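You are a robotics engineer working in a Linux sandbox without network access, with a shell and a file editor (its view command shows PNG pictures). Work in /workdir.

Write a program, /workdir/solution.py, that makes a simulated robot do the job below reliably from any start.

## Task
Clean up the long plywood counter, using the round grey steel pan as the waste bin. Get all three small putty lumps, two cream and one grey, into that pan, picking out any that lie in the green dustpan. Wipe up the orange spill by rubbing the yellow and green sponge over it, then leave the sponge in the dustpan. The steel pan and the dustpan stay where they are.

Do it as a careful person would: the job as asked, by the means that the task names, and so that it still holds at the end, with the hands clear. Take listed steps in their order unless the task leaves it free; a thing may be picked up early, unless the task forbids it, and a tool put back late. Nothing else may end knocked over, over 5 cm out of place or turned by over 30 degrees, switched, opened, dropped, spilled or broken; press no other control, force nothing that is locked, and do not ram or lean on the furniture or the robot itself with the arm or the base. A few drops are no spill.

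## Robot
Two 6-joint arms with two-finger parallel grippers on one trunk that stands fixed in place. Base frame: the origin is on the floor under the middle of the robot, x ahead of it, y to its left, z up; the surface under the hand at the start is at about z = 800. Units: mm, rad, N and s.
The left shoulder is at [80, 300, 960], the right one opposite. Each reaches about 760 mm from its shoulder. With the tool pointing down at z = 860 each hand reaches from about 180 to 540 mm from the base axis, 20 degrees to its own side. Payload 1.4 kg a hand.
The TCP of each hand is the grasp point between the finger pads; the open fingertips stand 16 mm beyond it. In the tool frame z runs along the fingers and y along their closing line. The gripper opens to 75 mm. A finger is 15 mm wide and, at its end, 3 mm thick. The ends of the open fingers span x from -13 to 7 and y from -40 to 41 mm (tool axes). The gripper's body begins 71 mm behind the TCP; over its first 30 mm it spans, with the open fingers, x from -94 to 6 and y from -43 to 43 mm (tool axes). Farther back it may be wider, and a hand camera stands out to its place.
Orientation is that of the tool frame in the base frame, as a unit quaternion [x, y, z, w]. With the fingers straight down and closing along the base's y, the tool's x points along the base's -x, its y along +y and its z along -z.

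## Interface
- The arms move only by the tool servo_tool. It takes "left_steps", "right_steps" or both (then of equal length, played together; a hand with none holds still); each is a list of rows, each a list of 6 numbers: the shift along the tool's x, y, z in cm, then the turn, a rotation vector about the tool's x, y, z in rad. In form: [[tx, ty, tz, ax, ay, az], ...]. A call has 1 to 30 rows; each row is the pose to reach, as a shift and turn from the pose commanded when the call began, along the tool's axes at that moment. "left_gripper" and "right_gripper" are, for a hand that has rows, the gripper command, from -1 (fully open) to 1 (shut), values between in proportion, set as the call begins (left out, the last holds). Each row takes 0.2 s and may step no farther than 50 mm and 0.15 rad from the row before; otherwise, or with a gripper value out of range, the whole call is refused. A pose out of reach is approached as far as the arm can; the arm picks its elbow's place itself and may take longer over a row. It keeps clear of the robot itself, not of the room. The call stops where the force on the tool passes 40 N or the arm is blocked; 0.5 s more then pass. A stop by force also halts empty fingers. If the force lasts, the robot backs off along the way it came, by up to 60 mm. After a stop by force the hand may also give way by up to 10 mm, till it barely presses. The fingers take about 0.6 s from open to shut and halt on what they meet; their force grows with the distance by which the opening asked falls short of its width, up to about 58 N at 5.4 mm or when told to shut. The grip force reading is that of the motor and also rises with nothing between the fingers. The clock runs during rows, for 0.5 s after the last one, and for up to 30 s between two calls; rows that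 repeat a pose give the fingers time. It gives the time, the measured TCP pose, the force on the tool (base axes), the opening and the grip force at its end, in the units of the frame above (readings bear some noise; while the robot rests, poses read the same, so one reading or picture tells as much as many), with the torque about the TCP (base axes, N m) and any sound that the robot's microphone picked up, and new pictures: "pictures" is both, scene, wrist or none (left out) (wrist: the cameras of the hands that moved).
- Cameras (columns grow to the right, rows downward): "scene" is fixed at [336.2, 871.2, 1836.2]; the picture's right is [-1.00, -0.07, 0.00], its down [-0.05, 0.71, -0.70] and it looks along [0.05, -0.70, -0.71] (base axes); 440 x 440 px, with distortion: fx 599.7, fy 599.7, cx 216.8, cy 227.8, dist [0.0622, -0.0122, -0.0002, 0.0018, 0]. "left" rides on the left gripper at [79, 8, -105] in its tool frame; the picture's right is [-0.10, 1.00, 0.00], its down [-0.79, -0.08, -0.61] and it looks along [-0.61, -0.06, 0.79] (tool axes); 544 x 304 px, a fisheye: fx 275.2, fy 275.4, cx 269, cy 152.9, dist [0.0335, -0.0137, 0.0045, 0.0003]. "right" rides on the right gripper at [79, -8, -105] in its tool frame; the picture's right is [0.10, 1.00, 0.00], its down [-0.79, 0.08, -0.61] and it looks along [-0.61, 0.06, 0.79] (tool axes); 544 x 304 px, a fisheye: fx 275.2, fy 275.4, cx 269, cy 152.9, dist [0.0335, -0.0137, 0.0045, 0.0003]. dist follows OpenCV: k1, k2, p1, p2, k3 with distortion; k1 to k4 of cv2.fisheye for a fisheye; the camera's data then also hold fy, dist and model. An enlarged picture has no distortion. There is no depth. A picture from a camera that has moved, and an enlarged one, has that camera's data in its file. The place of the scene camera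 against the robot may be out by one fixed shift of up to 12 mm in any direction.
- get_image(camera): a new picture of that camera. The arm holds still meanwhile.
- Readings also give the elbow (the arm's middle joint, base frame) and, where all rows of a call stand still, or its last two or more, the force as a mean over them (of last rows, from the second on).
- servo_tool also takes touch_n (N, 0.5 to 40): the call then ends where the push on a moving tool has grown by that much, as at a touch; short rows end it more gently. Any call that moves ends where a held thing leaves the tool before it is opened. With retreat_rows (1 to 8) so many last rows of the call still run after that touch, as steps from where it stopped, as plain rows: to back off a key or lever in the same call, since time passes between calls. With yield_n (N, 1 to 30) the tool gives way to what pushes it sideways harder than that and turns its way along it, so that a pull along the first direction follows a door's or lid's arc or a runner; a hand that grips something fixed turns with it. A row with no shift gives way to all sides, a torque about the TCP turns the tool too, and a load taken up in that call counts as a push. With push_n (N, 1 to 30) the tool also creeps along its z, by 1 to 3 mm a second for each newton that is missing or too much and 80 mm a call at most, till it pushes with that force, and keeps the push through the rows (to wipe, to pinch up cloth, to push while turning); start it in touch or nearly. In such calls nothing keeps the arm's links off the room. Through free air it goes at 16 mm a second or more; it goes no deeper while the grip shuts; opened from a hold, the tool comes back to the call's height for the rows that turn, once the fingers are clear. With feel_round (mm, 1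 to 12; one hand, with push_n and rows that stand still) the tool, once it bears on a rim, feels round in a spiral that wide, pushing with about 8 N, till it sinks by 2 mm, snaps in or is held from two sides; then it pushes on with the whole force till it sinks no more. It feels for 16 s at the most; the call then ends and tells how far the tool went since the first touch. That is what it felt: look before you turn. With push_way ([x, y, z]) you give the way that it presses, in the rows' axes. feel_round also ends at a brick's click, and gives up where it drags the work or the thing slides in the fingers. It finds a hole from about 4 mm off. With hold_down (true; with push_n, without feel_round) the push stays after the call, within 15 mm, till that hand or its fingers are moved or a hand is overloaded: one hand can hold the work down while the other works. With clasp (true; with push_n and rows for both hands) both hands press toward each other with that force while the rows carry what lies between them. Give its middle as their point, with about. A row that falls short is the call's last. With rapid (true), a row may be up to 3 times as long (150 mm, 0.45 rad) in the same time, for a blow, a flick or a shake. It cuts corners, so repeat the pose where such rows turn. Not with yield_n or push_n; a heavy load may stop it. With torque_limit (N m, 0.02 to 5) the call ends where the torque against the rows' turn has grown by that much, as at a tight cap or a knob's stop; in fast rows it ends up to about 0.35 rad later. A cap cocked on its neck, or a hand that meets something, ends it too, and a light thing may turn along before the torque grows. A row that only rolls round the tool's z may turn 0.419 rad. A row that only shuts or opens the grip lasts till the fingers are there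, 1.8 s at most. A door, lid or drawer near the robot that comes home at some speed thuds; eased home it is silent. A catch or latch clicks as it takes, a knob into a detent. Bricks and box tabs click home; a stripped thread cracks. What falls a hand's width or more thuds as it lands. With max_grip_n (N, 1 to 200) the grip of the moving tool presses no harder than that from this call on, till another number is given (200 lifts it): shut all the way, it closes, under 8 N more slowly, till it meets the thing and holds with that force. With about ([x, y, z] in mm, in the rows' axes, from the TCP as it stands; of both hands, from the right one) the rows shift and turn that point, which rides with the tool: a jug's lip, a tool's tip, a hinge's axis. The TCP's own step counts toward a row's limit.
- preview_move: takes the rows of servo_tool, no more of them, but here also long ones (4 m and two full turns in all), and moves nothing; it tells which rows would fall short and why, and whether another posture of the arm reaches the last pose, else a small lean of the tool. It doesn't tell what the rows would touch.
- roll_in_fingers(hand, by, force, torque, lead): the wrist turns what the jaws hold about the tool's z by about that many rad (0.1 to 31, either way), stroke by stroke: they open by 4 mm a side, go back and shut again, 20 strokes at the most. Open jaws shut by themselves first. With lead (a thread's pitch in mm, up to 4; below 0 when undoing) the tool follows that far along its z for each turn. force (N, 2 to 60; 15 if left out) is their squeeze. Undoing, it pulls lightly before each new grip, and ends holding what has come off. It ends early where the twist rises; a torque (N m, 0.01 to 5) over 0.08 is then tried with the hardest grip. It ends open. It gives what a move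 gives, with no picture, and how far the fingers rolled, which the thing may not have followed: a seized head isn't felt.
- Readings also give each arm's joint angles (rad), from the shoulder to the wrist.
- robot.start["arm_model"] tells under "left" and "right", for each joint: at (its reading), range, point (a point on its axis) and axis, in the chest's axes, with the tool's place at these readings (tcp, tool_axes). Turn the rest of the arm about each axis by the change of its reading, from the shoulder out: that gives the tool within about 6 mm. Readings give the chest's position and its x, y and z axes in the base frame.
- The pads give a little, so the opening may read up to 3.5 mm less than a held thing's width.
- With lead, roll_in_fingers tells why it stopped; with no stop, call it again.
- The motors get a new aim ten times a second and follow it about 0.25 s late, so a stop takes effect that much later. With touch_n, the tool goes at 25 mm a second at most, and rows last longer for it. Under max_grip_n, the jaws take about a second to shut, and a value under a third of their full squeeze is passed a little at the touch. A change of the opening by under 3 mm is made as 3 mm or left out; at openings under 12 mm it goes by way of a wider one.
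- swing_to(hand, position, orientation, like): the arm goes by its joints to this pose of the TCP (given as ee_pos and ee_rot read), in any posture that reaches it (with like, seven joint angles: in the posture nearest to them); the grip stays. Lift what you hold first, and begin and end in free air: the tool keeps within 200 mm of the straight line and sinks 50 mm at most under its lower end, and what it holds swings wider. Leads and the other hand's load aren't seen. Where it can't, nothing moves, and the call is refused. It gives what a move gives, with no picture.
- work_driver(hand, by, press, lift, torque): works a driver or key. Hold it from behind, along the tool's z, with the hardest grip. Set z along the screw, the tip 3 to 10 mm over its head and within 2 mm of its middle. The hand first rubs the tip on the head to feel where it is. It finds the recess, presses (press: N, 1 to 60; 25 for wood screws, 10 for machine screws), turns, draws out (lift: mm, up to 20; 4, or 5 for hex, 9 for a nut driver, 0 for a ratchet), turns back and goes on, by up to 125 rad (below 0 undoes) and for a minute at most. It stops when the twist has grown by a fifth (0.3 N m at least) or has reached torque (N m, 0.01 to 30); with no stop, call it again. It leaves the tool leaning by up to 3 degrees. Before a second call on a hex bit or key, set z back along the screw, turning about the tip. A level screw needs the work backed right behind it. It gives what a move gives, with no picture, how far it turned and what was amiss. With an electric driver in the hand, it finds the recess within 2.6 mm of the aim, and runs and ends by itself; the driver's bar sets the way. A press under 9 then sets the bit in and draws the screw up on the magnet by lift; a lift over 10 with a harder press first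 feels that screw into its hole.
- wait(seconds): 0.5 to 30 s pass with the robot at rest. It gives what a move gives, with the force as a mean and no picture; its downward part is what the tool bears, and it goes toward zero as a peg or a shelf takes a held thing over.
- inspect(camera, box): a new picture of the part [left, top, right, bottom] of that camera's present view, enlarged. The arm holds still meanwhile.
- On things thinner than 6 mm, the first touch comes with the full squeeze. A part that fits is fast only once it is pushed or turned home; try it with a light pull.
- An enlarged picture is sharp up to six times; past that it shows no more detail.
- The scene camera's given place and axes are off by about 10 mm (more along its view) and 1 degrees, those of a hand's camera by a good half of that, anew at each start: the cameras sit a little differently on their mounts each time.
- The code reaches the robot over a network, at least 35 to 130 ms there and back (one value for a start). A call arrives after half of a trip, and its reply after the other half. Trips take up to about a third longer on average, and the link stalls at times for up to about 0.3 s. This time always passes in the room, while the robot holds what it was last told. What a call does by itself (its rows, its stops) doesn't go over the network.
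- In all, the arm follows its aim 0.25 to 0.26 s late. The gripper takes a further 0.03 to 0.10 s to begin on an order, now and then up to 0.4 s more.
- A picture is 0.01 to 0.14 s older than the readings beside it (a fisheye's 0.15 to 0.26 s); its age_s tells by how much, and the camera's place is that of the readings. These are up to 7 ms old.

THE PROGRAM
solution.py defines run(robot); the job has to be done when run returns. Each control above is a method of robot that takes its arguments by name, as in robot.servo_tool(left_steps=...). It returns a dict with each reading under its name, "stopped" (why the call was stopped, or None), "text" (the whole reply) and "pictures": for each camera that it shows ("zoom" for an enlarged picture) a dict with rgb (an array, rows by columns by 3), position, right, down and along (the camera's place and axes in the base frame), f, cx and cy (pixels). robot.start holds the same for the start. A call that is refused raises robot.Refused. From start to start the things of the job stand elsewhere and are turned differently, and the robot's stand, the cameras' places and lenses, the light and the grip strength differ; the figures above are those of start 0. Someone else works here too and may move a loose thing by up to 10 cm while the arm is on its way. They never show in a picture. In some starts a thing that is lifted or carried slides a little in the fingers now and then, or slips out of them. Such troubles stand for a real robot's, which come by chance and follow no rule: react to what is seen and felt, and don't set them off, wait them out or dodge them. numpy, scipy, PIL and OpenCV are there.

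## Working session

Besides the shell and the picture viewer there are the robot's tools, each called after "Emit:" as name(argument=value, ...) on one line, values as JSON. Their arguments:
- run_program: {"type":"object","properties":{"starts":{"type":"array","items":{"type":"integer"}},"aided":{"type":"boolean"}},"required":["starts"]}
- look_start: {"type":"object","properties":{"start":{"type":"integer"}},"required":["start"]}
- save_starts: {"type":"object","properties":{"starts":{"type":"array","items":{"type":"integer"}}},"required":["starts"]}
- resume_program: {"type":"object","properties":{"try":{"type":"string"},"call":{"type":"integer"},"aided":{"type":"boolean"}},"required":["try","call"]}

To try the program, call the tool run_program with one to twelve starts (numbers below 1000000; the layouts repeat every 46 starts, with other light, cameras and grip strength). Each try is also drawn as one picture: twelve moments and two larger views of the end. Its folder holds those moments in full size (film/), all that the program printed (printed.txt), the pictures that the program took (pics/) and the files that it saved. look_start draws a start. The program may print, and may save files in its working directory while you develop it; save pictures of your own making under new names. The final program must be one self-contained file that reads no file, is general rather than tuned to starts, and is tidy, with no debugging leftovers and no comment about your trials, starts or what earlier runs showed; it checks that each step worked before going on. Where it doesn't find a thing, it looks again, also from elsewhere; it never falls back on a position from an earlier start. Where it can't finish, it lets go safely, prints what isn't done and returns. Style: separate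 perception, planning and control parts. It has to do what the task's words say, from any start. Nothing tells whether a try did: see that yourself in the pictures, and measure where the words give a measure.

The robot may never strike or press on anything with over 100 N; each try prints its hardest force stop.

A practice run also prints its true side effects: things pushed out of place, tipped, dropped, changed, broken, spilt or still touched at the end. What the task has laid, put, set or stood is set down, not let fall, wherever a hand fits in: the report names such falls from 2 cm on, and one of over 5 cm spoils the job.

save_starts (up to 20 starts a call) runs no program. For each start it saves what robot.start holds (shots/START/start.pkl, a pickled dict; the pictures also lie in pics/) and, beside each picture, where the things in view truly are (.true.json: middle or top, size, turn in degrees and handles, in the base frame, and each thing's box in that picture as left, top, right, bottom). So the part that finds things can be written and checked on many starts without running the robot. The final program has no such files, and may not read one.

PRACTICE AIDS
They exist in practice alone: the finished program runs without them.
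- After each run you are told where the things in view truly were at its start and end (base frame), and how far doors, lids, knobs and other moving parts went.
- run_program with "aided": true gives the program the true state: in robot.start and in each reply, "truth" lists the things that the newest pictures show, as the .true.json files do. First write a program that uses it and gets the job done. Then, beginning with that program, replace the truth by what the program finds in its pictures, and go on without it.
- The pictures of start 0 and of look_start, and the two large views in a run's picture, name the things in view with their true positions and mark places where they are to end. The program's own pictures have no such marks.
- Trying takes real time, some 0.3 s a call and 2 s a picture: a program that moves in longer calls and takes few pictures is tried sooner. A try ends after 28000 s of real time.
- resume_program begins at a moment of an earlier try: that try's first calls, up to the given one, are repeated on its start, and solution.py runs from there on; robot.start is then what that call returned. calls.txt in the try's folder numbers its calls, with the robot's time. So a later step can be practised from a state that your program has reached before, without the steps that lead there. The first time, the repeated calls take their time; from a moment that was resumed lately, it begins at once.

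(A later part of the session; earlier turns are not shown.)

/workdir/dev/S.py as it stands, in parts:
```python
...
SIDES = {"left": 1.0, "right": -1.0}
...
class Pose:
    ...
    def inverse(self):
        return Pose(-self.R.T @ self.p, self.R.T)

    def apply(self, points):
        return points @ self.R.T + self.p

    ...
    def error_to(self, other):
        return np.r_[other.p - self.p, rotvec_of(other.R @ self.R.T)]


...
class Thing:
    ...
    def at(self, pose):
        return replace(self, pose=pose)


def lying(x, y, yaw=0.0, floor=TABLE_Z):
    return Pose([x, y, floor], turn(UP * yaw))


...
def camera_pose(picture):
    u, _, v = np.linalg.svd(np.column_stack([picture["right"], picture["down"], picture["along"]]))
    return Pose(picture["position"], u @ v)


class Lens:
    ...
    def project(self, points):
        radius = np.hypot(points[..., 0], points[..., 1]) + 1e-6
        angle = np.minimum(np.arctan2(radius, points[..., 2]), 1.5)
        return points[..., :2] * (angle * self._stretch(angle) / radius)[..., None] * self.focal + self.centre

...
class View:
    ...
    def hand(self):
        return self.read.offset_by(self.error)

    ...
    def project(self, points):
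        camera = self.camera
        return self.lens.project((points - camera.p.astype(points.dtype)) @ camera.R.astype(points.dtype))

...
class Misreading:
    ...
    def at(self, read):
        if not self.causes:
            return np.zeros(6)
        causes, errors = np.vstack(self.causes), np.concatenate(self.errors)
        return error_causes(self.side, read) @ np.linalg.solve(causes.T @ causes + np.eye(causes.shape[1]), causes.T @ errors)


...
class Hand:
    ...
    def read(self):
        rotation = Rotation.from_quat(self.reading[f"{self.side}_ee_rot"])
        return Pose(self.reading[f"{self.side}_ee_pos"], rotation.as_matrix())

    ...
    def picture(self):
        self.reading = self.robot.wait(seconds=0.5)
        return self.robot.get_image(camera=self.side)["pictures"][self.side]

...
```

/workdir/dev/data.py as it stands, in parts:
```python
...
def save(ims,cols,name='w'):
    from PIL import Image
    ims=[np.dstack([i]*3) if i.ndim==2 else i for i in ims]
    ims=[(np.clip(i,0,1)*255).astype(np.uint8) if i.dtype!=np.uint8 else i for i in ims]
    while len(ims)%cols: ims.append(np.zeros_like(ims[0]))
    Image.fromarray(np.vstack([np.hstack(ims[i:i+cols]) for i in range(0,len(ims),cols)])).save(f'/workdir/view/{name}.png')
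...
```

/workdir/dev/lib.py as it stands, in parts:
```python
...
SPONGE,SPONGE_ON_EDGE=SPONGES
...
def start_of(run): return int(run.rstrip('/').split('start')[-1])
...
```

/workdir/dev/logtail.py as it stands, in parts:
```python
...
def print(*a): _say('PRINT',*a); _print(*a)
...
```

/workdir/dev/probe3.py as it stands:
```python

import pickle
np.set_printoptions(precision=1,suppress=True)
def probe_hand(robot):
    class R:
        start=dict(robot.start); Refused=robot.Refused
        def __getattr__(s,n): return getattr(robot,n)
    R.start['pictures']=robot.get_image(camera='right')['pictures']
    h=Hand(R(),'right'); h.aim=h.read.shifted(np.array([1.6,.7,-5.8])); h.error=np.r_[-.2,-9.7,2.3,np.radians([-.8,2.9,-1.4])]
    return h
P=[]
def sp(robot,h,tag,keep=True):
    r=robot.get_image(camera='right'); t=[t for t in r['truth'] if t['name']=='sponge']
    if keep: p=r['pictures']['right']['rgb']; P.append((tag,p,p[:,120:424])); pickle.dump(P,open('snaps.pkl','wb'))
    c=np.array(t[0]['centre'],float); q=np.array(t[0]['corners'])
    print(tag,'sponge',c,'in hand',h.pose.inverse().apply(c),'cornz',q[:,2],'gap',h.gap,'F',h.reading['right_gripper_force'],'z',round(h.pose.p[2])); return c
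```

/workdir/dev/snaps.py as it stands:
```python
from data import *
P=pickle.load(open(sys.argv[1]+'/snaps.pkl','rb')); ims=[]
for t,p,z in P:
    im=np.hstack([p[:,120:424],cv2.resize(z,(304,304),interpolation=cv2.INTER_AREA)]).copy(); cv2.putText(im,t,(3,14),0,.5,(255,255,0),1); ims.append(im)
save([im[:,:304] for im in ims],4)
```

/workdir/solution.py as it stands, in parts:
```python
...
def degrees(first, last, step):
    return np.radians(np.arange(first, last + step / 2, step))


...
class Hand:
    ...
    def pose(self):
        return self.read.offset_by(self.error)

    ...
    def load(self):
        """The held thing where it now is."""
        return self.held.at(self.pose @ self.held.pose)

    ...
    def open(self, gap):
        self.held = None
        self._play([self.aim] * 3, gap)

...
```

Emit:
resume_program(try="031_start355", call=199)

```text
start 355: the program ran to its end; ended at 623 s after 166 calls; force stops 0; side effects: sponge was laid on the spill, not wiped over it; picture: runs/034_start355/film.png
truly, at the start (base frame, mm): putty lump middle [450.0, -220.0, 818.0], turned -90.0 degrees; drip pan middle [530.0, 77.0, 825.0], turned 105.0 degrees; putty lump middle [412.0, 191.0, 810.0], turned 106.0 degrees; putty lump middle [295.0, 322.0, 807.0], turned 18.0 degrees; sponge middle [324.0, -7.0, 816.0]; dustpan middle [412.0, -220.0, 832.0], turned 0.0 degrees; disc sander middle [373.0, 586.0, 856.0], turned -58.0 degrees; masonry bit middle [670.0, 249.0, 805.0], turned -82.0 degrees
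truly, at the end (base frame, mm): putty lump middle [532.0, 81.0, 826.0], turned -127.0 degrees; drip pan middle [529.0, 79.0, 825.0], turned 105.0 degrees; putty lump middle [530.0, 47.0, 814.0], turned -148.0 degrees; putty lump middle [503.0, 76.0, 811.0], turned -12.0 degrees; sponge middle [311.0, -17.0, 833.0]; dustpan middle [412.0, -220.0, 832.0], turned 0.0 degrees; disc sander switch middle [376.0, 580.0, 871.0], slid to -0.0 (shut 0.0, open 12.0); disc sander middle [373.0, 586.0, 856.0], turned -58.0 degrees; masonry bit middle [670.0, 249.0, 805.0], turned -82.0 degrees
truly, parts that move: disc sander switch slides from 0 (shut) to 12 (open) mm: -0 at the start, -0 to -0 on the way, -0 at the end
goal [324. -10. 890.] [ 45.1  29.8  86.3  62.8  20.4 -76.3]
A 40:1 37:0 32:2 31:-0 29:-0 24:-0 21:-1 19:-1 15:0 5:2
A 37:-0 34:-1 29:0 26:-0 22:-0 18:-1 13:1 9:-0 6:1
B 41:0 32:1 23:0 15:-1 8:-1
B 40:1 31:-0 24:-1 12:-0 9:-1
S 42:0 34:-1 24:1 18:-1 9:-2
S 37:-0 28:-0 17:-1 8:-1
goal [330. -30. 890.] [  43.3   32.6   82.3   74.9   18.  -108.5]
A 42:-1 39:-1 35:-1 30:-2 24:1 22:-0 19:-1 15:-1 7:1
A 40:0 36:-0 34:-0 30:0 28:-1 23:-0 19:0 19:-1 14:-0 7:2
B 40:-1 29:-1 19:-1 9:-2
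B 39:-3 31:-4 21:-5 11:-5 7:-5
S 39:0 26:0 17:1 9:0
S 40:-0 30:-0 20:0 14:-2 9:-3
goal [420. -70. 890.] [ 30.1  36.5  75.8  63.8  20.  -67.9]
A 39:1 39:0 35:-0 30:0 28:0 24:1 20:-0 16:-0 8:-0
A 38:2 36:-0 30:1 29:-0 25:1 23:-0 19:0 16:-1 12:0 6:0
B 44:-1 35:-1 25:-1 15:-1 10:-2 10:-2 8:-2
B 42:0 33:-1 24:-1 14:-1 7:-1
S 39:-0 30:-1 19:-1 8:-2
S 40:0 32:-2 23:-1 12:-1 7:-1
```

```bash
cd /workdir; python3 - <<'EOF'
import pickle,numpy as np
L=pickle.load(open('runs/033_start355/log.pkl','rb'))
steps=[L[i][1]['right_steps'] for i in range(193,202)]
open('dev/p3c.py','w').write(f'''
STEPS_={steps!r}
def run(robot):
    h=probe_hand(robot); h.error=np.r_[-3.4,-9.2,.8,np.radians([-.7,2.5,-1.2])]; sp(robot,h,'start')
    for i,s in enumerate(STEPS_):
        h.reading=robot.servo_tool(right_steps=s); sp(robot,h,str(193+i)); print('   F',h.reading['right_contact_force'],h.pose.p,np.degrees(h.reading['right_joint angles']))
''')
EOF
cat src/*.py dev/probe3.py dev/p3c.py > solution.py
```

```text
(no output)
```

Emit:
resume_program(try="033_start355", call=192, aided=true)

```text
start 355: the program ran to its end; ended at 400 s after 20 calls; force stops 0; side effects: sponge was laid on the spill, not wiped over it; picture: runs/035_start355/film.png
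truly, at the start (base frame, mm): putty lump middle [450.0, -220.0, 818.0], turned -90.0 degrees; drip pan middle [530.0, 77.0, 825.0], turned 105.0 degrees; putty lump middle [412.0, 191.0, 810.0], turned 106.0 degrees; putty lump middle [295.0, 322.0, 807.0], turned 18.0 degrees; sponge middle [324.0, -7.0, 816.0]; dustpan middle [412.0, -220.0, 832.0], turned 0.0 degrees; disc sander middle [373.0, 586.0, 856.0], turned -58.0 degrees; masonry bit middle [670.0, 249.0, 805.0], turned -82.0 degrees
truly, at the end (base frame, mm): putty lump middle [535.0, 91.0, 826.0], turned -124.0 degrees; drip pan middle [529.0, 77.0, 825.0], turned 105.0 degrees; putty lump middle [535.0, 50.0, 814.0], turned -125.0 degrees; putty lump middle [513.0, 82.0, 811.0], turned -25.0 degrees; sponge middle [329.0, -16.0, 833.0]; dustpan middle [412.0, -220.0, 832.0], turned 0.0 degrees; disc sander switch middle [376.0, 580.0, 871.0], slid to -0.0 (shut 0.0, open 12.0); disc sander middle [373.0, 586.0, 856.0], turned -58.0 degrees; masonry bit middle [670.0, 249.0, 805.0], turned -82.0 degrees
truly, parts that move: disc sander switch slides from 0 (shut) to 12 (open) mm: -0 at the start, -0 to -0 on the way, -0 at the end
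start sponge [324.  -7. 816.] in hand [ 9.9  0.5 40.5] cornz [803. 829. 803. 803.] gap 75.0 F 0.0 z 857
193 sponge [324.  -7. 816.] in hand [ 9.8  1.7 37.9] cornz [803. 829. 803. 803.] gap 75.0 F 0.0 z 855
   F [-2.2, -2.4, 0.8] [325.1 -10.6 855. ] [ 47.   25.5   0.  101.9  41.1  73.2 -73.4]
194 sponge [324.  -7. 817.] in hand [ 8.4  2.  34.8] cornz [805. 805. 829. 829.] gap 75.0 F 0.1 z 853
   F [0.5, 0.0, 2.3] [325.5 -10.8 852.6] [ 46.9  25.5   0.  102.6  40.1  73.2 -73.4]
195 sponge [323.  -8. 819.] in hand [ 6.2  1.3 29.7] cornz [809. 810. 828. 828.] gap 75.0 F 0.2 z 849
   F [0.8, 0.8, 1.4] [324.4 -12.2 849. ] [ 46.9  25.5   0.  103.5  39.3  73.2 -73.4]
196 sponge [323.  -7. 818.] in hand [ 4.9  1.8 29.9] cornz [808. 809. 828. 828.] gap 75.0 F 0.1 z 848
   F [-0.2, -0.5, 2.6] [325.4 -12.2 847.8] [ 46.8  25.5   0.  103.7  38.7  73.2 -73.4]
197 sponge [321.  -9. 821.] in hand [ 2.5  1.5 23.3] cornz [814. 816. 828. 827.] gap 75.0 F 0.0 z 844
   F [-2.1, 0.3, 3.7] [323.6 -14.  843.8] [ 46.8  25.6   0.  104.7  37.9  73.2 -73.4]
198 sponge [321.  -9. 822.] in hand [ 1.2  0.7 19. ] cornz [817. 818. 827. 826.] gap 75.0 F 0.0 z 840
   F [-0.1, -0.2, 3.5] [323.2 -13.9 840.3] [ 46.8  26.1   0.  104.7  37.6  73.2 -73.4]
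199 sponge [317. -11. 826.] in hand [-2.5  2.9  9.9] cornz [828. 829. 825. 824.] gap 75.0 F 0.0 z 835
   F [-1.6, -1.1, 3.8] [322.  -14.8 834.6] [ 46.8  27.    0.  104.7  37.6  73.  -73.4]
200 sponge [334. -14. 833.] in hand [ 3.7 -2.6 -9.9] cornz [850. 851. 817. 816.] gap 75.0 F 0.0 z 825
   F [-1.2, 0.2, 2.3] [328.9  -8.9 824.8] [ 46.6  28.6   0.  105.   34.1  73.1 -73.6]
201 sponge [329. -16. 833.] in hand [  2.5   2.  -10.2] cornz [814. 813. 852. 851.] gap 75.0 F 0.1 z 824
   F [4.2, 4.3, 0.5] [328.4  -9.6 824.5] [ 46.6  28.5   0.  105.1  34.2  73.1 -74. ]
```

```bash
cd /workdir/dev; python3 snaps.py ../runs/035_start355
```

```text
(no output)
```

View /workdir/view/w.png

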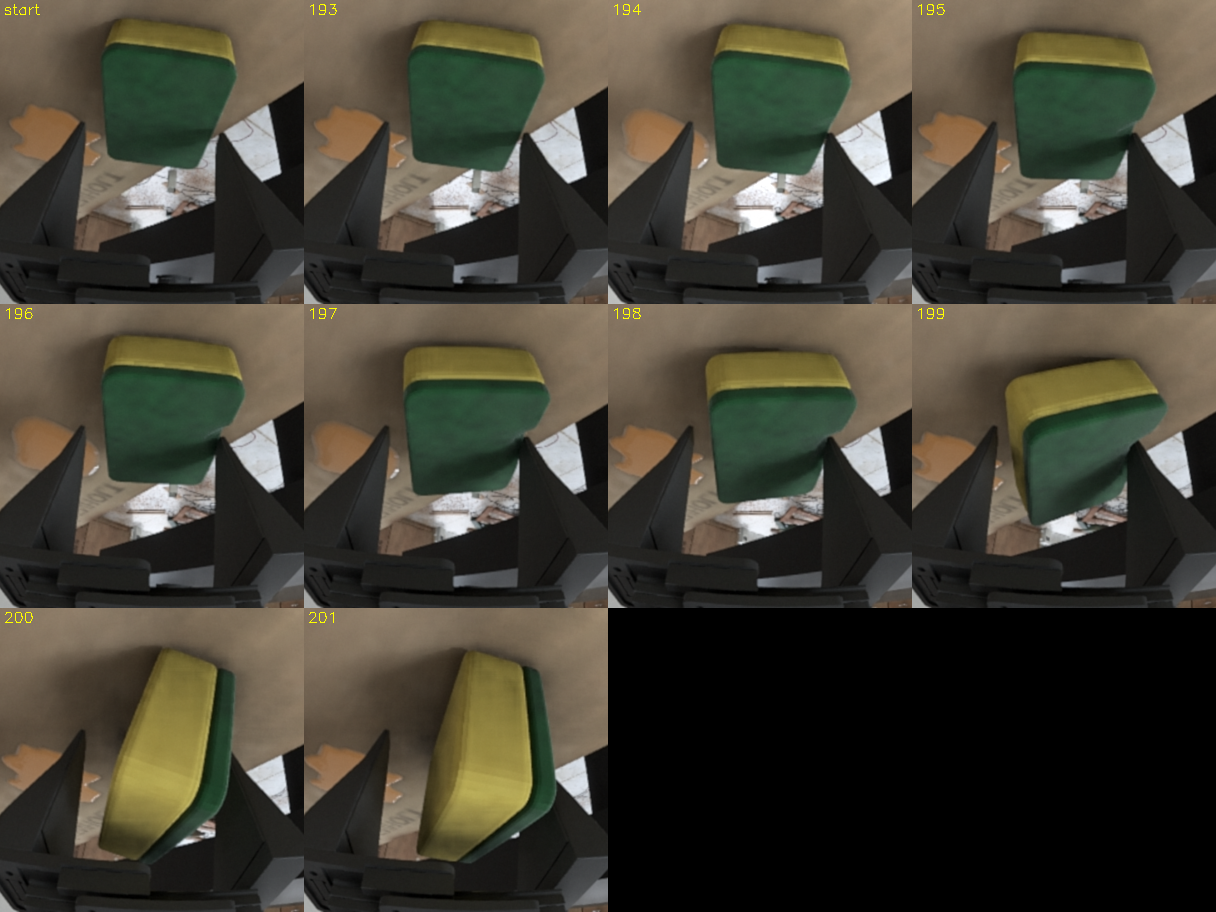

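```bash
cd /workdir/dev; cat > t_ov.py <<'EOF'
from data import *
ims=[]
for run in sys.argv[1:]:
    L=pickle.load(open(run+'/log.pkl','rb')); V=load(run)
    n=next(i for i,(n,k,r) in enumerate(L) if k.get('max_grip_n')==16.0); v=[v for v in V if v.call<n][-1]
    x,y,a=map(float,re.findall(r'AGAIN #%d \S+ -> spon90\((-?\d+),(-?\d+),(-?\d+)\)'%v.call,open(run+'/trace.txt').read())[0])
    fit=SPONGE.at(lying(x,y,np.radians(a))); Z=3; im=cv2.resize(v.rgb,None,fx=Z,fy=Z,interpolation=cv2.INTER_CUBIC)
    def line(P,c):
        P=np.vstack([np.linspace(a,b,12) for a,b in zip(P,P[1:])]); cv2.polylines(im,[np.round((v.project(P)+.5)*Z-.5).astype(np.int32)],False,c,1)
    line(fit.pose.apply(np.array([(45,30,32),(-45,30,32),(-45,-30,32),(45,-30,32),(45,30,32.)])),(255,0,255))
    for s in (-1,1): line(v.hand.apply(np.array([(-6,s*37.5,16),(7,s*37.5,16),(7,s*37.5,-30.)])),(0,255,255))
    tips=fit.pose.inverse().apply(v.hand.apply(np.array([(0,-37.5,16),(0,37.5,16.)])))
    given=Pose(L[0][2]['right_ee_pos'],Rotation.from_quat(L[0][2]['right_ee_rot']).as_matrix()).inverse()@camera_pose(L[0][2]['pictures']['right']); e=given.error_to(v.mount)
    print(start_of(run),'tips',tips.round(1).tolist(),'skew',round(np.degrees(np.arcsin(fit.pose.R[:,0]@v.hand.R[:,1]))),'mount',e[:3],np.degrees(e[3:]))
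    ims.append(im[:220*Z,170*Z:380*Z])
save(ims,2)
EOF
python3 t_ov.py ../runs/033_start355 ../runs/031_start355 ../runs/033_start366 ../runs/033_start376
```

```text
355 tips [[1.1, -40.6, 44.8], [2.9, 34.2, 39.8]] skew 1 mount [ 8.5 -3.5 -4.5] [-0.2  0.1  0.3]
355 tips [[2.6, -39.9, 40.7], [1.1, 34.9, 46.1]] skew -1 mount [ 8.5 -3.5 -4.5] [-0.2  0.1  0.3]
366 tips [[-5.5, 37.8, 48.8], [-6.8, -37.0, 44.3]] skew -1 mount [-3.  -1.6  8.3] [0. 0. 0.]
376 tips [[1.8, -39.1, 40.1], [2.9, 35.9, 40.2]] skew 1 mount [ 1.6 -2.4 -2.2] [-0.   0.   0.1]
```

View /workdir/view/w.png

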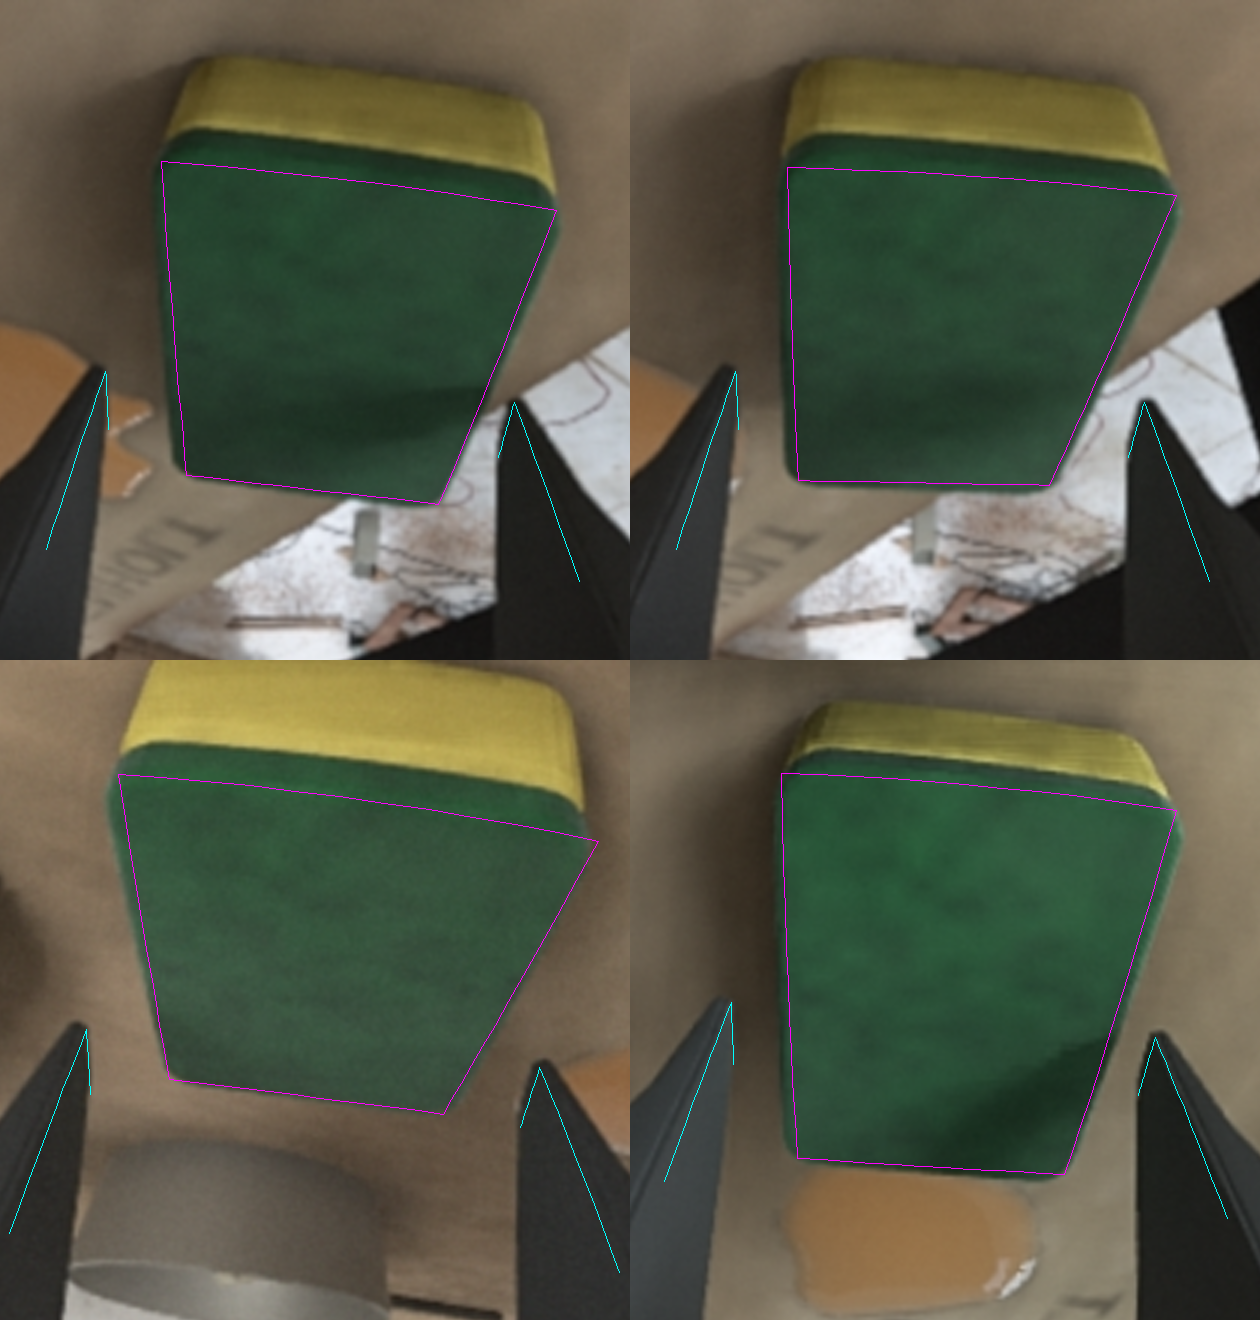

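```bash
cd /workdir/dev; cat > t_mnt.py <<'EOF'
from data import *
for run in sys.argv[1:]:
    L=pickle.load(open(run+'/log.pkl','rb')); o=''
    for s in SIDES:
        M=[]; last=None
        for n,k,r in L:
            if s+'_ee_pos' in r: last=r
            if s in r.get('pictures',{}):
                rd=Pose(last[s+'_ee_pos'],Rotation.from_quat(last[s+'_ee_rot']).as_matrix()); M.append(rd.inverse()@camera_pose(r['pictures'][s]))
        E=np.array([M[0].error_to(m) for m in M[1:]]); E[:,3:]=np.degrees(E[:,3:])
        o+=f' {s[0]} start {M[0].p} later {np.median(E,0)} max dev {abs(E-np.median(E,0)).max(0)[:3]}'
    print(start_of(run),o)
print([k for k in L[[n for n,k,r in L].index('get_image')][2]])
EOF
python3 t_mnt.py ../runs/033_*
```

```text
324  l start [  79.8    7.3 -103.8] later [-0.1 -0.2 -0.2 -0.1 -0.   0. ] max dev [1.  0.9 0.4] r start [  79.5   -9.2 -103.7] later [ 0.4  0.2 -0.1 -0.   0.1 -0. ] max dev [1.8 1.3 0.6]
354  l start [  78.6    7.1 -103.8] later [0.1 0.2 0.  0.  0.  0. ] max dev [1.  0.9 0.3] r start [  78.    -6.9 -104.2] later [-0.2 -0.4 -0.1 -0.   0.1 -0. ] max dev [2.1 1.4 0.9]
355  l start [  78.5    6.9 -103.8] later [ 0.1  0.3  0.1 -0.   0.1  0. ] max dev [1.1 1.5 0.4] r start [  77.7   -7.1 -104.4] later [ 0.1 -0.   0.   0.  -0.   0. ] max dev [1.6 2.8 1.1]
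362  l start [  80.3    7.3 -103.7] later [-0.1 -0.  -0.1 -0.  -0.   0.1] max dev [1.  1.5 0.8] r start [  80.4   -9.5 -103.5] later [ 0.3  0.2 -0.1 -0.1 -0.1  0.1] max dev [2.2 1.8 0.9]
366  l start [  79.8    8.3 -103.6] later [ 0.3  0.1 -0.2  0.1 -0.   0. ] max dev [2.1 1.3 0.7] r start [  81.    -8.2 -104.3] later [-0.2  0.3 -0.5  0.  -0.   0.1] max dev [2.2 2.  1.2]
367  l start [  80.2    7.  -103.4] later [-0.5 -0.  -0.4 -0.   0.1  0. ] max dev [1.1 0.9 0.4] r start [  78.1   -9.1 -104.3] later [ 0.2 -0.2 -0.2  0.1  0.1  0. ] max dev [2.7 1.9 0.9]
376  l start [  78.9    6.8 -103.5] later [ 0.1  0.3 -0.3 -0.1  0.   0. ] max dev [1.2 1.4 2.4] r start [  77.7   -8.1 -104.4] later [ 0.2 -0.   0.1  0.1  0.   0. ] max dev [2.2 1.7 1.4]
['stopped', 'text', 'taken', 'pictures']
```

```bash
cd /workdir; ls; wc -l src/*.py; cat dev/build.sh; ls runs 2>/dev/null | tail -5
```

```text
__pycache__
dev
pics
runs
shots
solution.py
src
start0
view
  243 src/a_geometry.py
  295 src/b_vision.py
  370 src/c_scene.py
  262 src/d_plan.py
  150 src/e_control.py
  320 src/f_job.py
 1640 total
#!/bin/bash
cd /workdir
case $1 in
 truth) cat src/*.py dev/truthscene.py dev/logtail.py > solution.py;;
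 log) cat src/*.py dev/logtail.py > solution.py;;
 moved) (cat src/*.py dev/logtail.py; echo "P_MOVE,P_SLIP=$2,$3"; cat dev/inject.py) > solution.py;;
 final) cat src/*.py > solution.py;;
esac
python3 -m py_compile solution.py && wc -l solution.py
033_start366
033_start367
033_start376
034_start355
035_start355
```

```bash
cd /workdir; cat src/e_control.py
```

```text
# =====================================================================================
# Control: one arm with its gripper and camera
# =====================================================================================

LOOKING_GAP = 4.0


class Trouble(Exception):
    """A step did not work as planned."""


def timed(poses, step):
    """Rows along a chain of poses that start and end softly, at most about `step` mm apart."""
    along = np.r_[0, np.cumsum([effort(a, b, step) + 1e-9 for a, b in zip(poses, poses[1:])])]
    count = int(along[-1] * np.pi / 2) + 2
    rows = []
    for distance in along[-1] * (1 - np.cos(np.pi * np.arange(1, count + 1) / count)) / 2:
        i = min(np.searchsorted(along, distance), len(poses) - 1)
        share = (distance - along[i - 1]) / (along[i] - along[i - 1])
        rows.append(poses[i - 1].offset_by(poses[i - 1].error_to(poses[i]) * share))
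    return rows


class Hand:
    """Poses are true ones; `read` is what the motors tell and `aim` is what they were last told."""

    def __init__(self, robot, side):
        self.robot, self.side, self.reading = robot, side, robot.start
        self.aim, self.error, self.held, self.adrift = self.read, np.zeros(6), None, False
        self.misreading = Misreading(side)
        picture = robot.start["pictures"][side]
        self.lens = Lens(picture)
        self.mount = self.given_mount = self.read.inverse() @ camera_pose(picture)

    @property
    def read(self):
        rotation = Rotation.from_quat(self.reading[f"{self.side}_ee_rot"])
        return Pose(self.reading[f"{self.side}_ee_pos"], rotation.as_matrix())

    @property
    def pose(self):
        return self.read.offset_by(self.error)

    @property
    def gap(self):
        return self.reading[f"{self.side}_finger_gap"]

    @property
    def load(self):
        """The held thing where it now is."""
        return self.held.at(self.pose @ self.held.pose)

    @property
    def eye(self):
        return Eye(self.lens, self.mount, self.gap, [self.held.points] if self.held else [])

    def body(self, gap=0.0):
        """Points that fill the hand, opened at least so wide, and what it holds, in tool axes."""
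        return np.vstack([hand_points(max(self.gap, gap))] + ([self.held.points] if self.held else []))

    def _call(self, control, **options):
        try:
            self.reading = control(**options)
        except self.robot.Refused as refusal:
            raise Trouble(f"the {self.side} arm refused a move: {refusal}") from refusal

    def _play(self, aims, gap=None, **options):
        if gap is not None:
            options[f"{self.side}_gripper"] = float(1 - 2 * min(gap, MAX_GAP) / MAX_GAP)
        for first in range(0, len(aims), 30):
            rows = [within_reach(self.side, aim) for aim in aims[first:first + 30]]
            steps = [self.aim.inverse() @ row for row in rows]
            options[f"{self.side}_steps"] = [np.r_[step.p / 10, rotvec_of(step.R)].tolist() for step in steps]
            self._call(self.robot.servo_tool, **options)
            self.aim = rows[-1]
            self._check_arrival()

    def _check_arrival(self):
        stopped = self.reading["stopped"]
        if stopped or "out of reach" in self.reading["text"]:
            self.adrift = True
            if stopped or effort(self.read, self.aim, 30.0) > 1:
                self.aim = self.read
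                raise Trouble(f"the {self.side} arm stopped: {stopped or 'out of reach'}")

    def retake_aim(self):
        """After a move fell short the motors' aim is unknown; a move by the joints, in free air, sets it anew."""
        if self.adrift:
            with suppress(Trouble):
                self._call(self.robot.swing_to, hand=self.side, position=self.aim.p.tolist(),
                           orientation=Rotation.from_matrix(self.aim.R).as_quat().tolist(),
                           like=list(self.reading[f"{self.side}_joint angles"]))
                self.adrift = False

    def travel(self, aims, error, gap):
        """Go along a route to where the hand's error is expected to be the given one."""
        self._play(timed([self.aim] + aims, 30.0), gap)
        self.error = error

    def follow(self, poses, step):
        self._play(timed([self.aim] + [pose.offset_by(-self.error) for pose in poses], step))

    def nudge(self, way, step=12.0):
        self._play(timed([self.aim, self.aim.offset_by(way)], step))

    def settle(self, goal, tolerance, tries=4):
        """Work off what the soft joints leave between the hand and the goal; a little in height does not matter."""
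        for _ in range(tries):
            miss = self.pose.error_to(goal)
            miss[2] *= abs(miss[2]) > 3.5
            if np.linalg.norm(miss[:3]) < tolerance:
                break
            self.nudge(miss)

    def lower(self, goal, give):
        """Go down to the goal, the aim at most `give` mm under the hand; tells how far above the goal the hand ends."""
        for _ in range(12):
            miss = self.pose.error_to(goal)
            slack = give - (self.read.p[2] - self.aim.p[2])
            if slack < 1 or (miss[2] > -1.2 and np.hypot(*miss[:2]) < 3):
                break
            self.nudge(miss * min(1, max(slack, 4) / np.linalg.norm(miss[:3])), 8.0)
        return self.pose.p[2] - goal.p[2]

    def creep(self, way, step=4.0, give=18.0):
        """Go straight along the way in short steps that also work off the drift to the side; ends where it is held up."""
        start, length = self.pose.p, np.linalg.norm(way)
        along = way / length
        for _ in range(int(length / step) + 8):
            gone = (self.pose.p - start) @ along
            if gone > length or (self.aim.p - self.read.p) @ along > give:
                break
            self.nudge(np.r_[start + along * (gone + step) - self.pose.p, 0, 0, 0])

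    def squeeze(self, force):
        self._play([self.aim], 0, max_grip_n=force)

    def open(self, gap):
        self.held = None
        self._play([self.aim] * 3, gap)

    def picture(self):
        self.reading = self.robot.wait(seconds=0.5)
        return self.robot.get_image(camera=self.side)["pictures"][self.side]

    def view(self, picture):
        read = camera_pose(picture) @ self.given_mount.inverse()
        return View(self.side, picture["rgb"], self.eye, read, self.error)
```

```bash
cd /workdir; cat src/f_job.py
```

```text
# =====================================================================================
# The job
# =====================================================================================

# Where the left hand looks from, as (x, y, z, yaw, pitch); the right hand's places are their mirror images.
VIEWPOINTS = np.array([(270, 330, 1000, 0, -4), (460, 360, 990, 0, 14), (460, 260, 990, -65, 5),
                       (460, 120, 990, -15, 18), (390, 150, 1000, 55, 0), (270, 130, 1000, 0, -4)])
OTHER_VIEWPOINTS = VIEWPOINTS + [45, -70, -15, 12, 6]
REST = (270, 380, 1000, 0, 0)
GRIP_FORCE = {"sponge": 16.0, "cream lump": 22.0, "grey lump": 22.0}
RUB_DEPTHS = (11.0, 14.0, 17.0, 20.0)


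def station(side, x, y, z, yaw, pitch):
    return Pose([x, y * SIDES[side], z], attitude(np.radians(yaw) * SIDES[side], np.radians(pitch)))


class Job:
    def __init__(self, robot):
        self.robot = robot
        self.hands = [Hand(robot, side) for side in SIDES]
        self.scene = None

    # ---- moving and looking

    def planner(self, hand, moving=None):
        return Planner(hand.side, hand.error, self.scene, moving)

    def go(self, hand, goal, gap=None):
        """Travel to the goal, over whatever is in the way."""
        hand.retake_aim()
        error = hand.misreading.at(goal)
        hand.travel(self.planner(hand).route(hand.aim, goal, error, hand.body(gap or 0)), error, gap)
        self.check_hold(hand)

    def rest(self, hand):
        goal = station(hand.side, *REST)
        if np.linalg.norm(hand.aim.p - goal.p) > 40:
            self.go(hand, goal)

    def look(self, hand):
        view = hand.view(hand.picture())
        if self.scene and self.scene.counter.locate(view) >= Counter.GOOD_MATCH:
            hand.error = view.error.copy()
            hand.misreading.add(view)
        return view

    def tour(self, viewpoints):
        views = []
        for hand in self.hands:
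            for viewpoint in viewpoints:
                self.go(hand, station(hand.side, *viewpoint), gap=LOOKING_GAP)
                views.append(self.look(hand))
            self.rest(hand)
        return views

    def get_bearings(self):
        """Calibrate the cameras and map the counter; gives the views taken for that."""
        views = []
        for hand in self.hands:
            hand.follow([hand.pose.shifted(UP * 100)], step=30)
            picture = hand.picture()
            pictures = [self.robot.start["pictures"][hand.side], picture]
            hand.mount = calibrate_mount(hand.lens, hand.given_mount, pictures) or hand.mount
            views.append(hand.view(picture))
        views += self.tour(VIEWPOINTS)
        self.scene = Scene(Counter(views))
        for hand in self.hands:
            for view in views:
                if view.side == hand.side:
                    hand.misreading.add(view)
            hand.error = hand.misreading.at(hand.read)
        return views

    def survey(self, views):
        """Find all things in the views; where one does not show, look again from elsewhere."""
        self.scene.update(views)
        if self.scene.unseen():
            self.scene.update(views + self.tour(OTHER_VIEWPOINTS))

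    def lookouts(self, hand, near, points):
        return self.planner(hand).lookouts(near, points, hand.eye, hand.body())

    def refind(self, hand, thing):
        """Look at the thing again and note where it is now; tells whether it shows."""
        seen = self.scene.find_again(thing, self.look(hand))
        if seen:
            thing.pose = seen.pose
        return seen is not None

    # ---- taking and letting go

    def check_hold(self, hand):
        if hand.held and hand.gap < 3:
            lost, hand.held = hand.load, None
            self.scene.lay(lost)
            raise Trouble(f"the {lost.kind} is no longer in the fingers")

    def hand_for(self, thing, cost_of):
        """The hand that has it easier, with the other one out of its way."""
        chosen = min(self.hands, key=lambda hand: cost_of(self.planner(hand, thing)))
        for hand in self.hands:
            if hand is not chosen:
                self.rest(hand)
        return chosen

    def line_up(self, hand, thing, plan):
        """Bring the open fingers just over the thing, following it if it has moved; gives the grasp."""
        for _ in range(5):
            planned = thing.at(thing.pose)
            _, grasp = plan(self.planner(hand, thing))
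            if grasp is None:
                raise Trouble(f"there is no way to take the {thing.kind}")
            self.go(hand, grasp.pose.shifted(UP * HOVER), gap=grasp.opening)
            tolerance = min(3.0, (grasp.opening - thing.size[1]) / 9)
            for looks in range(5):
                if not self.refind(hand, thing) and not self.scene.misses_at(thing):
                    raise Trouble(f"the {thing.kind} does not show where it was")
                if has_moved(planned, thing):
                    break
                goal = grasp.pose.shifted(thing.pose.p - planned.pose.p)
                over = goal.shifted(UP * (thing.size[2] + 7 - TIP_HEIGHT[thing.kind]))
                if looks == 4 or (looks and abs((over.p - hand.pose.p) @ over.R[:, 1]) < tolerance):
                    return replace(grasp, pose=goal)
                hand.settle(over, tolerance)
        raise Trouble(f"the {thing.kind} does not stay in one place")

    def pick(self, hand, thing, plan):
        try:
            grasp = self.line_up(hand, thing, plan)
            if thing.kind == "sponge":
                hand.creep(grasp.pose.p + UP * 10 - hand.pose.p)
            if hand.lower(grasp.pose, 17.0) > 0.6 * thing.size[2]:
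                raise Trouble(f"the fingers did not get down beside the {thing.kind}")
            hand.squeeze(GRIP_FORCE[thing.kind])
            if hand.gap < 0.3 * thing.size[1]:
                hand.open(grasp.opening)
                raise Trouble(f"the fingers missed the {thing.kind}")
        except Trouble:
            self.scene.missed.append(thing)
            raise
        self.scene.take(thing)
        hand.held = thing.at(hand.pose.inverse() @ thing.pose)
        hand.follow([grasp.pose.shifted(UP * 40)], step=15)
        self.check_hold(hand)

    def unhand(self, hand, release):
        """Let go of the held thing and draw the fingers out."""
        if hand.held.kind == "sponge":
            self.leave_sponge(hand, release)
        else:
            self.scene.lay(hand.load)
            hand.open(release.opening)
            hand.follow([release.raised(0.3).shifted(UP * 8)], step=15)
        hand.follow([release.raised(1.3)], step=15)

    def leave_sponge(self, hand, release):
        """The fingers barely open wider than the sponge, which can catch on one: rise straight, and look that it stays."""
        out = release.way_out / release.way_out[2]
        hand.creep(out * 2.0)
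        sponge, low = self.scene.on_floor(hand.load), hand.pose
        self.scene.lay(sponge)
        hand.open(release.opening)
        for _ in range(4):
            sponge = self.scene.best_fit(self.look(hand), [model.at(sponge.pose) for model in SPONGES])
            hand.creep(out * (sponge.size[2] + 10))
            carried = sponge.at(sponge.pose.shifted(hand.pose.p - low.p))
            if self.scene.best_fit(self.look(hand), [sponge, carried]).pose.p[2] < sponge.pose.p[2] + 10:
                return
            hand.lower(low, 12.0)
        raise Trouble("the sponge clings to a finger")

    def set_down(self, hand, release):
        for share in (0.9, 0.5):
            hand.settle(release.raised(share), 2.5, 3)
        if hand.lower(release.pose, 12.0) > 30:
            raise Trouble(f"something is in the way under the {hand.held.kind}")
        self.check_hold(hand)
        self.unhand(hand, release)

    def put(self, hand, container, plan):
        """Look for the container from close by, then set the held thing down in it."""
        def release():
            _, choice = plan(self.planner(hand))
            if choice is None:
                raise Trouble(f"there is no way into the {container.kind}")
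            return choice

        for _ in range(3):
            planned = container.at(container.pose)
            for lookout in self.lookouts(hand, release().raised(1.2), container.points)[:3]:
                self.go(hand, lookout)
                if self.refind(hand, container):
                    break
            else:
                raise Trouble(f"the {container.kind} does not show where it was")
            if not has_moved(planned, container):
                break
        chosen = release()
        self.go(hand, chosen.raised(1.15))
        self.look(hand)
        self.set_down(hand, chosen)

    def set_aside(self, hand):
        _, release = self.planner(hand).counter_release(hand.held, hand.gap)
        if release is None:
            raise Trouble(f"there is no bare place for the {hand.held.kind}")
        self.go(hand, release.raised(1.15))
        self.look(hand)
        self.set_down(hand, release)

    def clear_hands(self):
        """Lift the hands, lay what they hold on a bare place and bring them to rest."""
        for hand in self.hands:
            if hand.pose.p[2] < TABLE_Z + 100:
                hand.follow([hand.pose.shifted(UP * 55)], step=15)
            with suppress(Trouble):
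                self.check_hold(hand)
            if hand.held:
                self.set_aside(hand)
            self.rest(hand)

    def let_go(self):
        """As a last resort, set down right where they are whatever the hands still hold."""
        for hand in self.hands:
            if hand.held:
                with suppress(Trouble):
                    hand.lower(hand.pose.shifted(UP * (TABLE_Z - hand.load.points[:, 2].min())), 12.0)
                with suppress(Trouble):
                    hand.open(hand.gap + 30)
                    hand.follow([hand.pose.shifted(UP * 80)], step=15)

    # ---- the steps

    def bin_lumps(self):
        scene = self.scene
        for lump in sorted(scene.lumps, key=lambda lump: (scene.misses_at(lump), lump.size[0])):
            hand = self.hand_for(lump, lambda planner: planner.binning_cost(lump))
            self.pick(hand, lump, lambda planner: planner.lump_grasp(lump))
            self.put(hand, scene.pan, lambda planner: planner.pan_release(hand.held, hand.gap))

    def rub(self, hand, depth):
        """Rub the sponge to and fro over the spill, then look at what is left of it."""
        _, lanes = self.planner(hand).strokes(hand.held)
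        if lanes is None:
            raise Trouble("there is no way to the spill")
        self.go(hand, lanes[0][0].shifted(UP * 30))
        self.look(hand)
        grip = hand.gap
        for ends in lanes:
            start, end = (pose.shifted(-UP * depth) for pose in ends)
            hand.follow([start], step=12)
            for _ in range(2):
                hand.follow([end, start, end, start], step=25)
                self.check_hold(hand)
                if hand.gap < grip / 2:
                    hand.follow([ends[0]], step=12)
                    self.unhand(hand, Release(ends[0], MAX_GAP, UP * HOVER))
                    raise Trouble("the sponge has rolled over in the fingers")
        hand.follow([ends[0].shifted(UP * 40)], step=15)
        views, spill = [], self.scene.first_spill
        for lookout in self.lookouts(hand, Pose(spill.mean(0) + UP * 70, hand.pose.R), spill)[:2]:
            self.go(hand, lookout)
            views.append(self.look(hand))
        self.scene.update_spill(views, specks=True)

    def use_sponge(self, to_wipe):
        scene, sponge = self.scene, self.scene.sponge
        if not (sponge and scene.dustpan) or (to_wipe and len(scene.spill) == 0):
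            return
        hand = self.hand_for(sponge, lambda planner: planner.sponge_grasp(sponge, to_wipe)[0])
        self.pick(hand, sponge, lambda planner: planner.sponge_grasp(sponge, to_wipe))
        for depth in RUB_DEPTHS:
            if to_wipe and len(scene.spill):
                self.rub(hand, depth)
        self.put(hand, scene.dustpan, lambda planner: planner.dustpan_release(hand.held))

    def undone(self):
        """The steps that the last survey shows to be open, in the task's order."""
        scene = self.scene
        done = {"putty lumps into the pan": scene.lumps_binned(), "wiping up the spill": scene.spill_gone(),
                "sponge into the dustpan": scene.sponge_stowed()}
        return [name for name in STEPS if not done[name]]

    def take_stock(self):
        self.clear_hands()
        self.survey(self.tour(VIEWPOINTS))

    def attempt(self, step):
        try:
            step(self)
        except Trouble as trouble:
            print("Setback:", trouble)
            return False
        return True

    def do(self):
        """Work at the first open step and look at the result, till nothing is open or the tries are used up."""
        self.survey(self.get_bearings())
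        tries = {name: count for name, (_, count) in STEPS.items()}
        while name := next((name for name in self.undone() if tries[name]), None):
            tries[name] -= 1
            self.attempt(STEPS[name][0])
            if not any(self.attempt(Job.take_stock) for _ in range(4)):
                return


STEPS = {"putty lumps into the pan": (Job.bin_lumps, 12),
         "wiping up the spill": (lambda job: job.use_sponge(True), 5),
         "sponge into the dustpan": (lambda job: job.use_sponge(False), 4)}


def run(robot):
    job = Job(robot)
    job.attempt(Job.do)
    job.let_go()
    undone = job.undone() if job.scene else list(STEPS)
    print("Not done: " + "; ".join(undone) if undone else "Done.")
```

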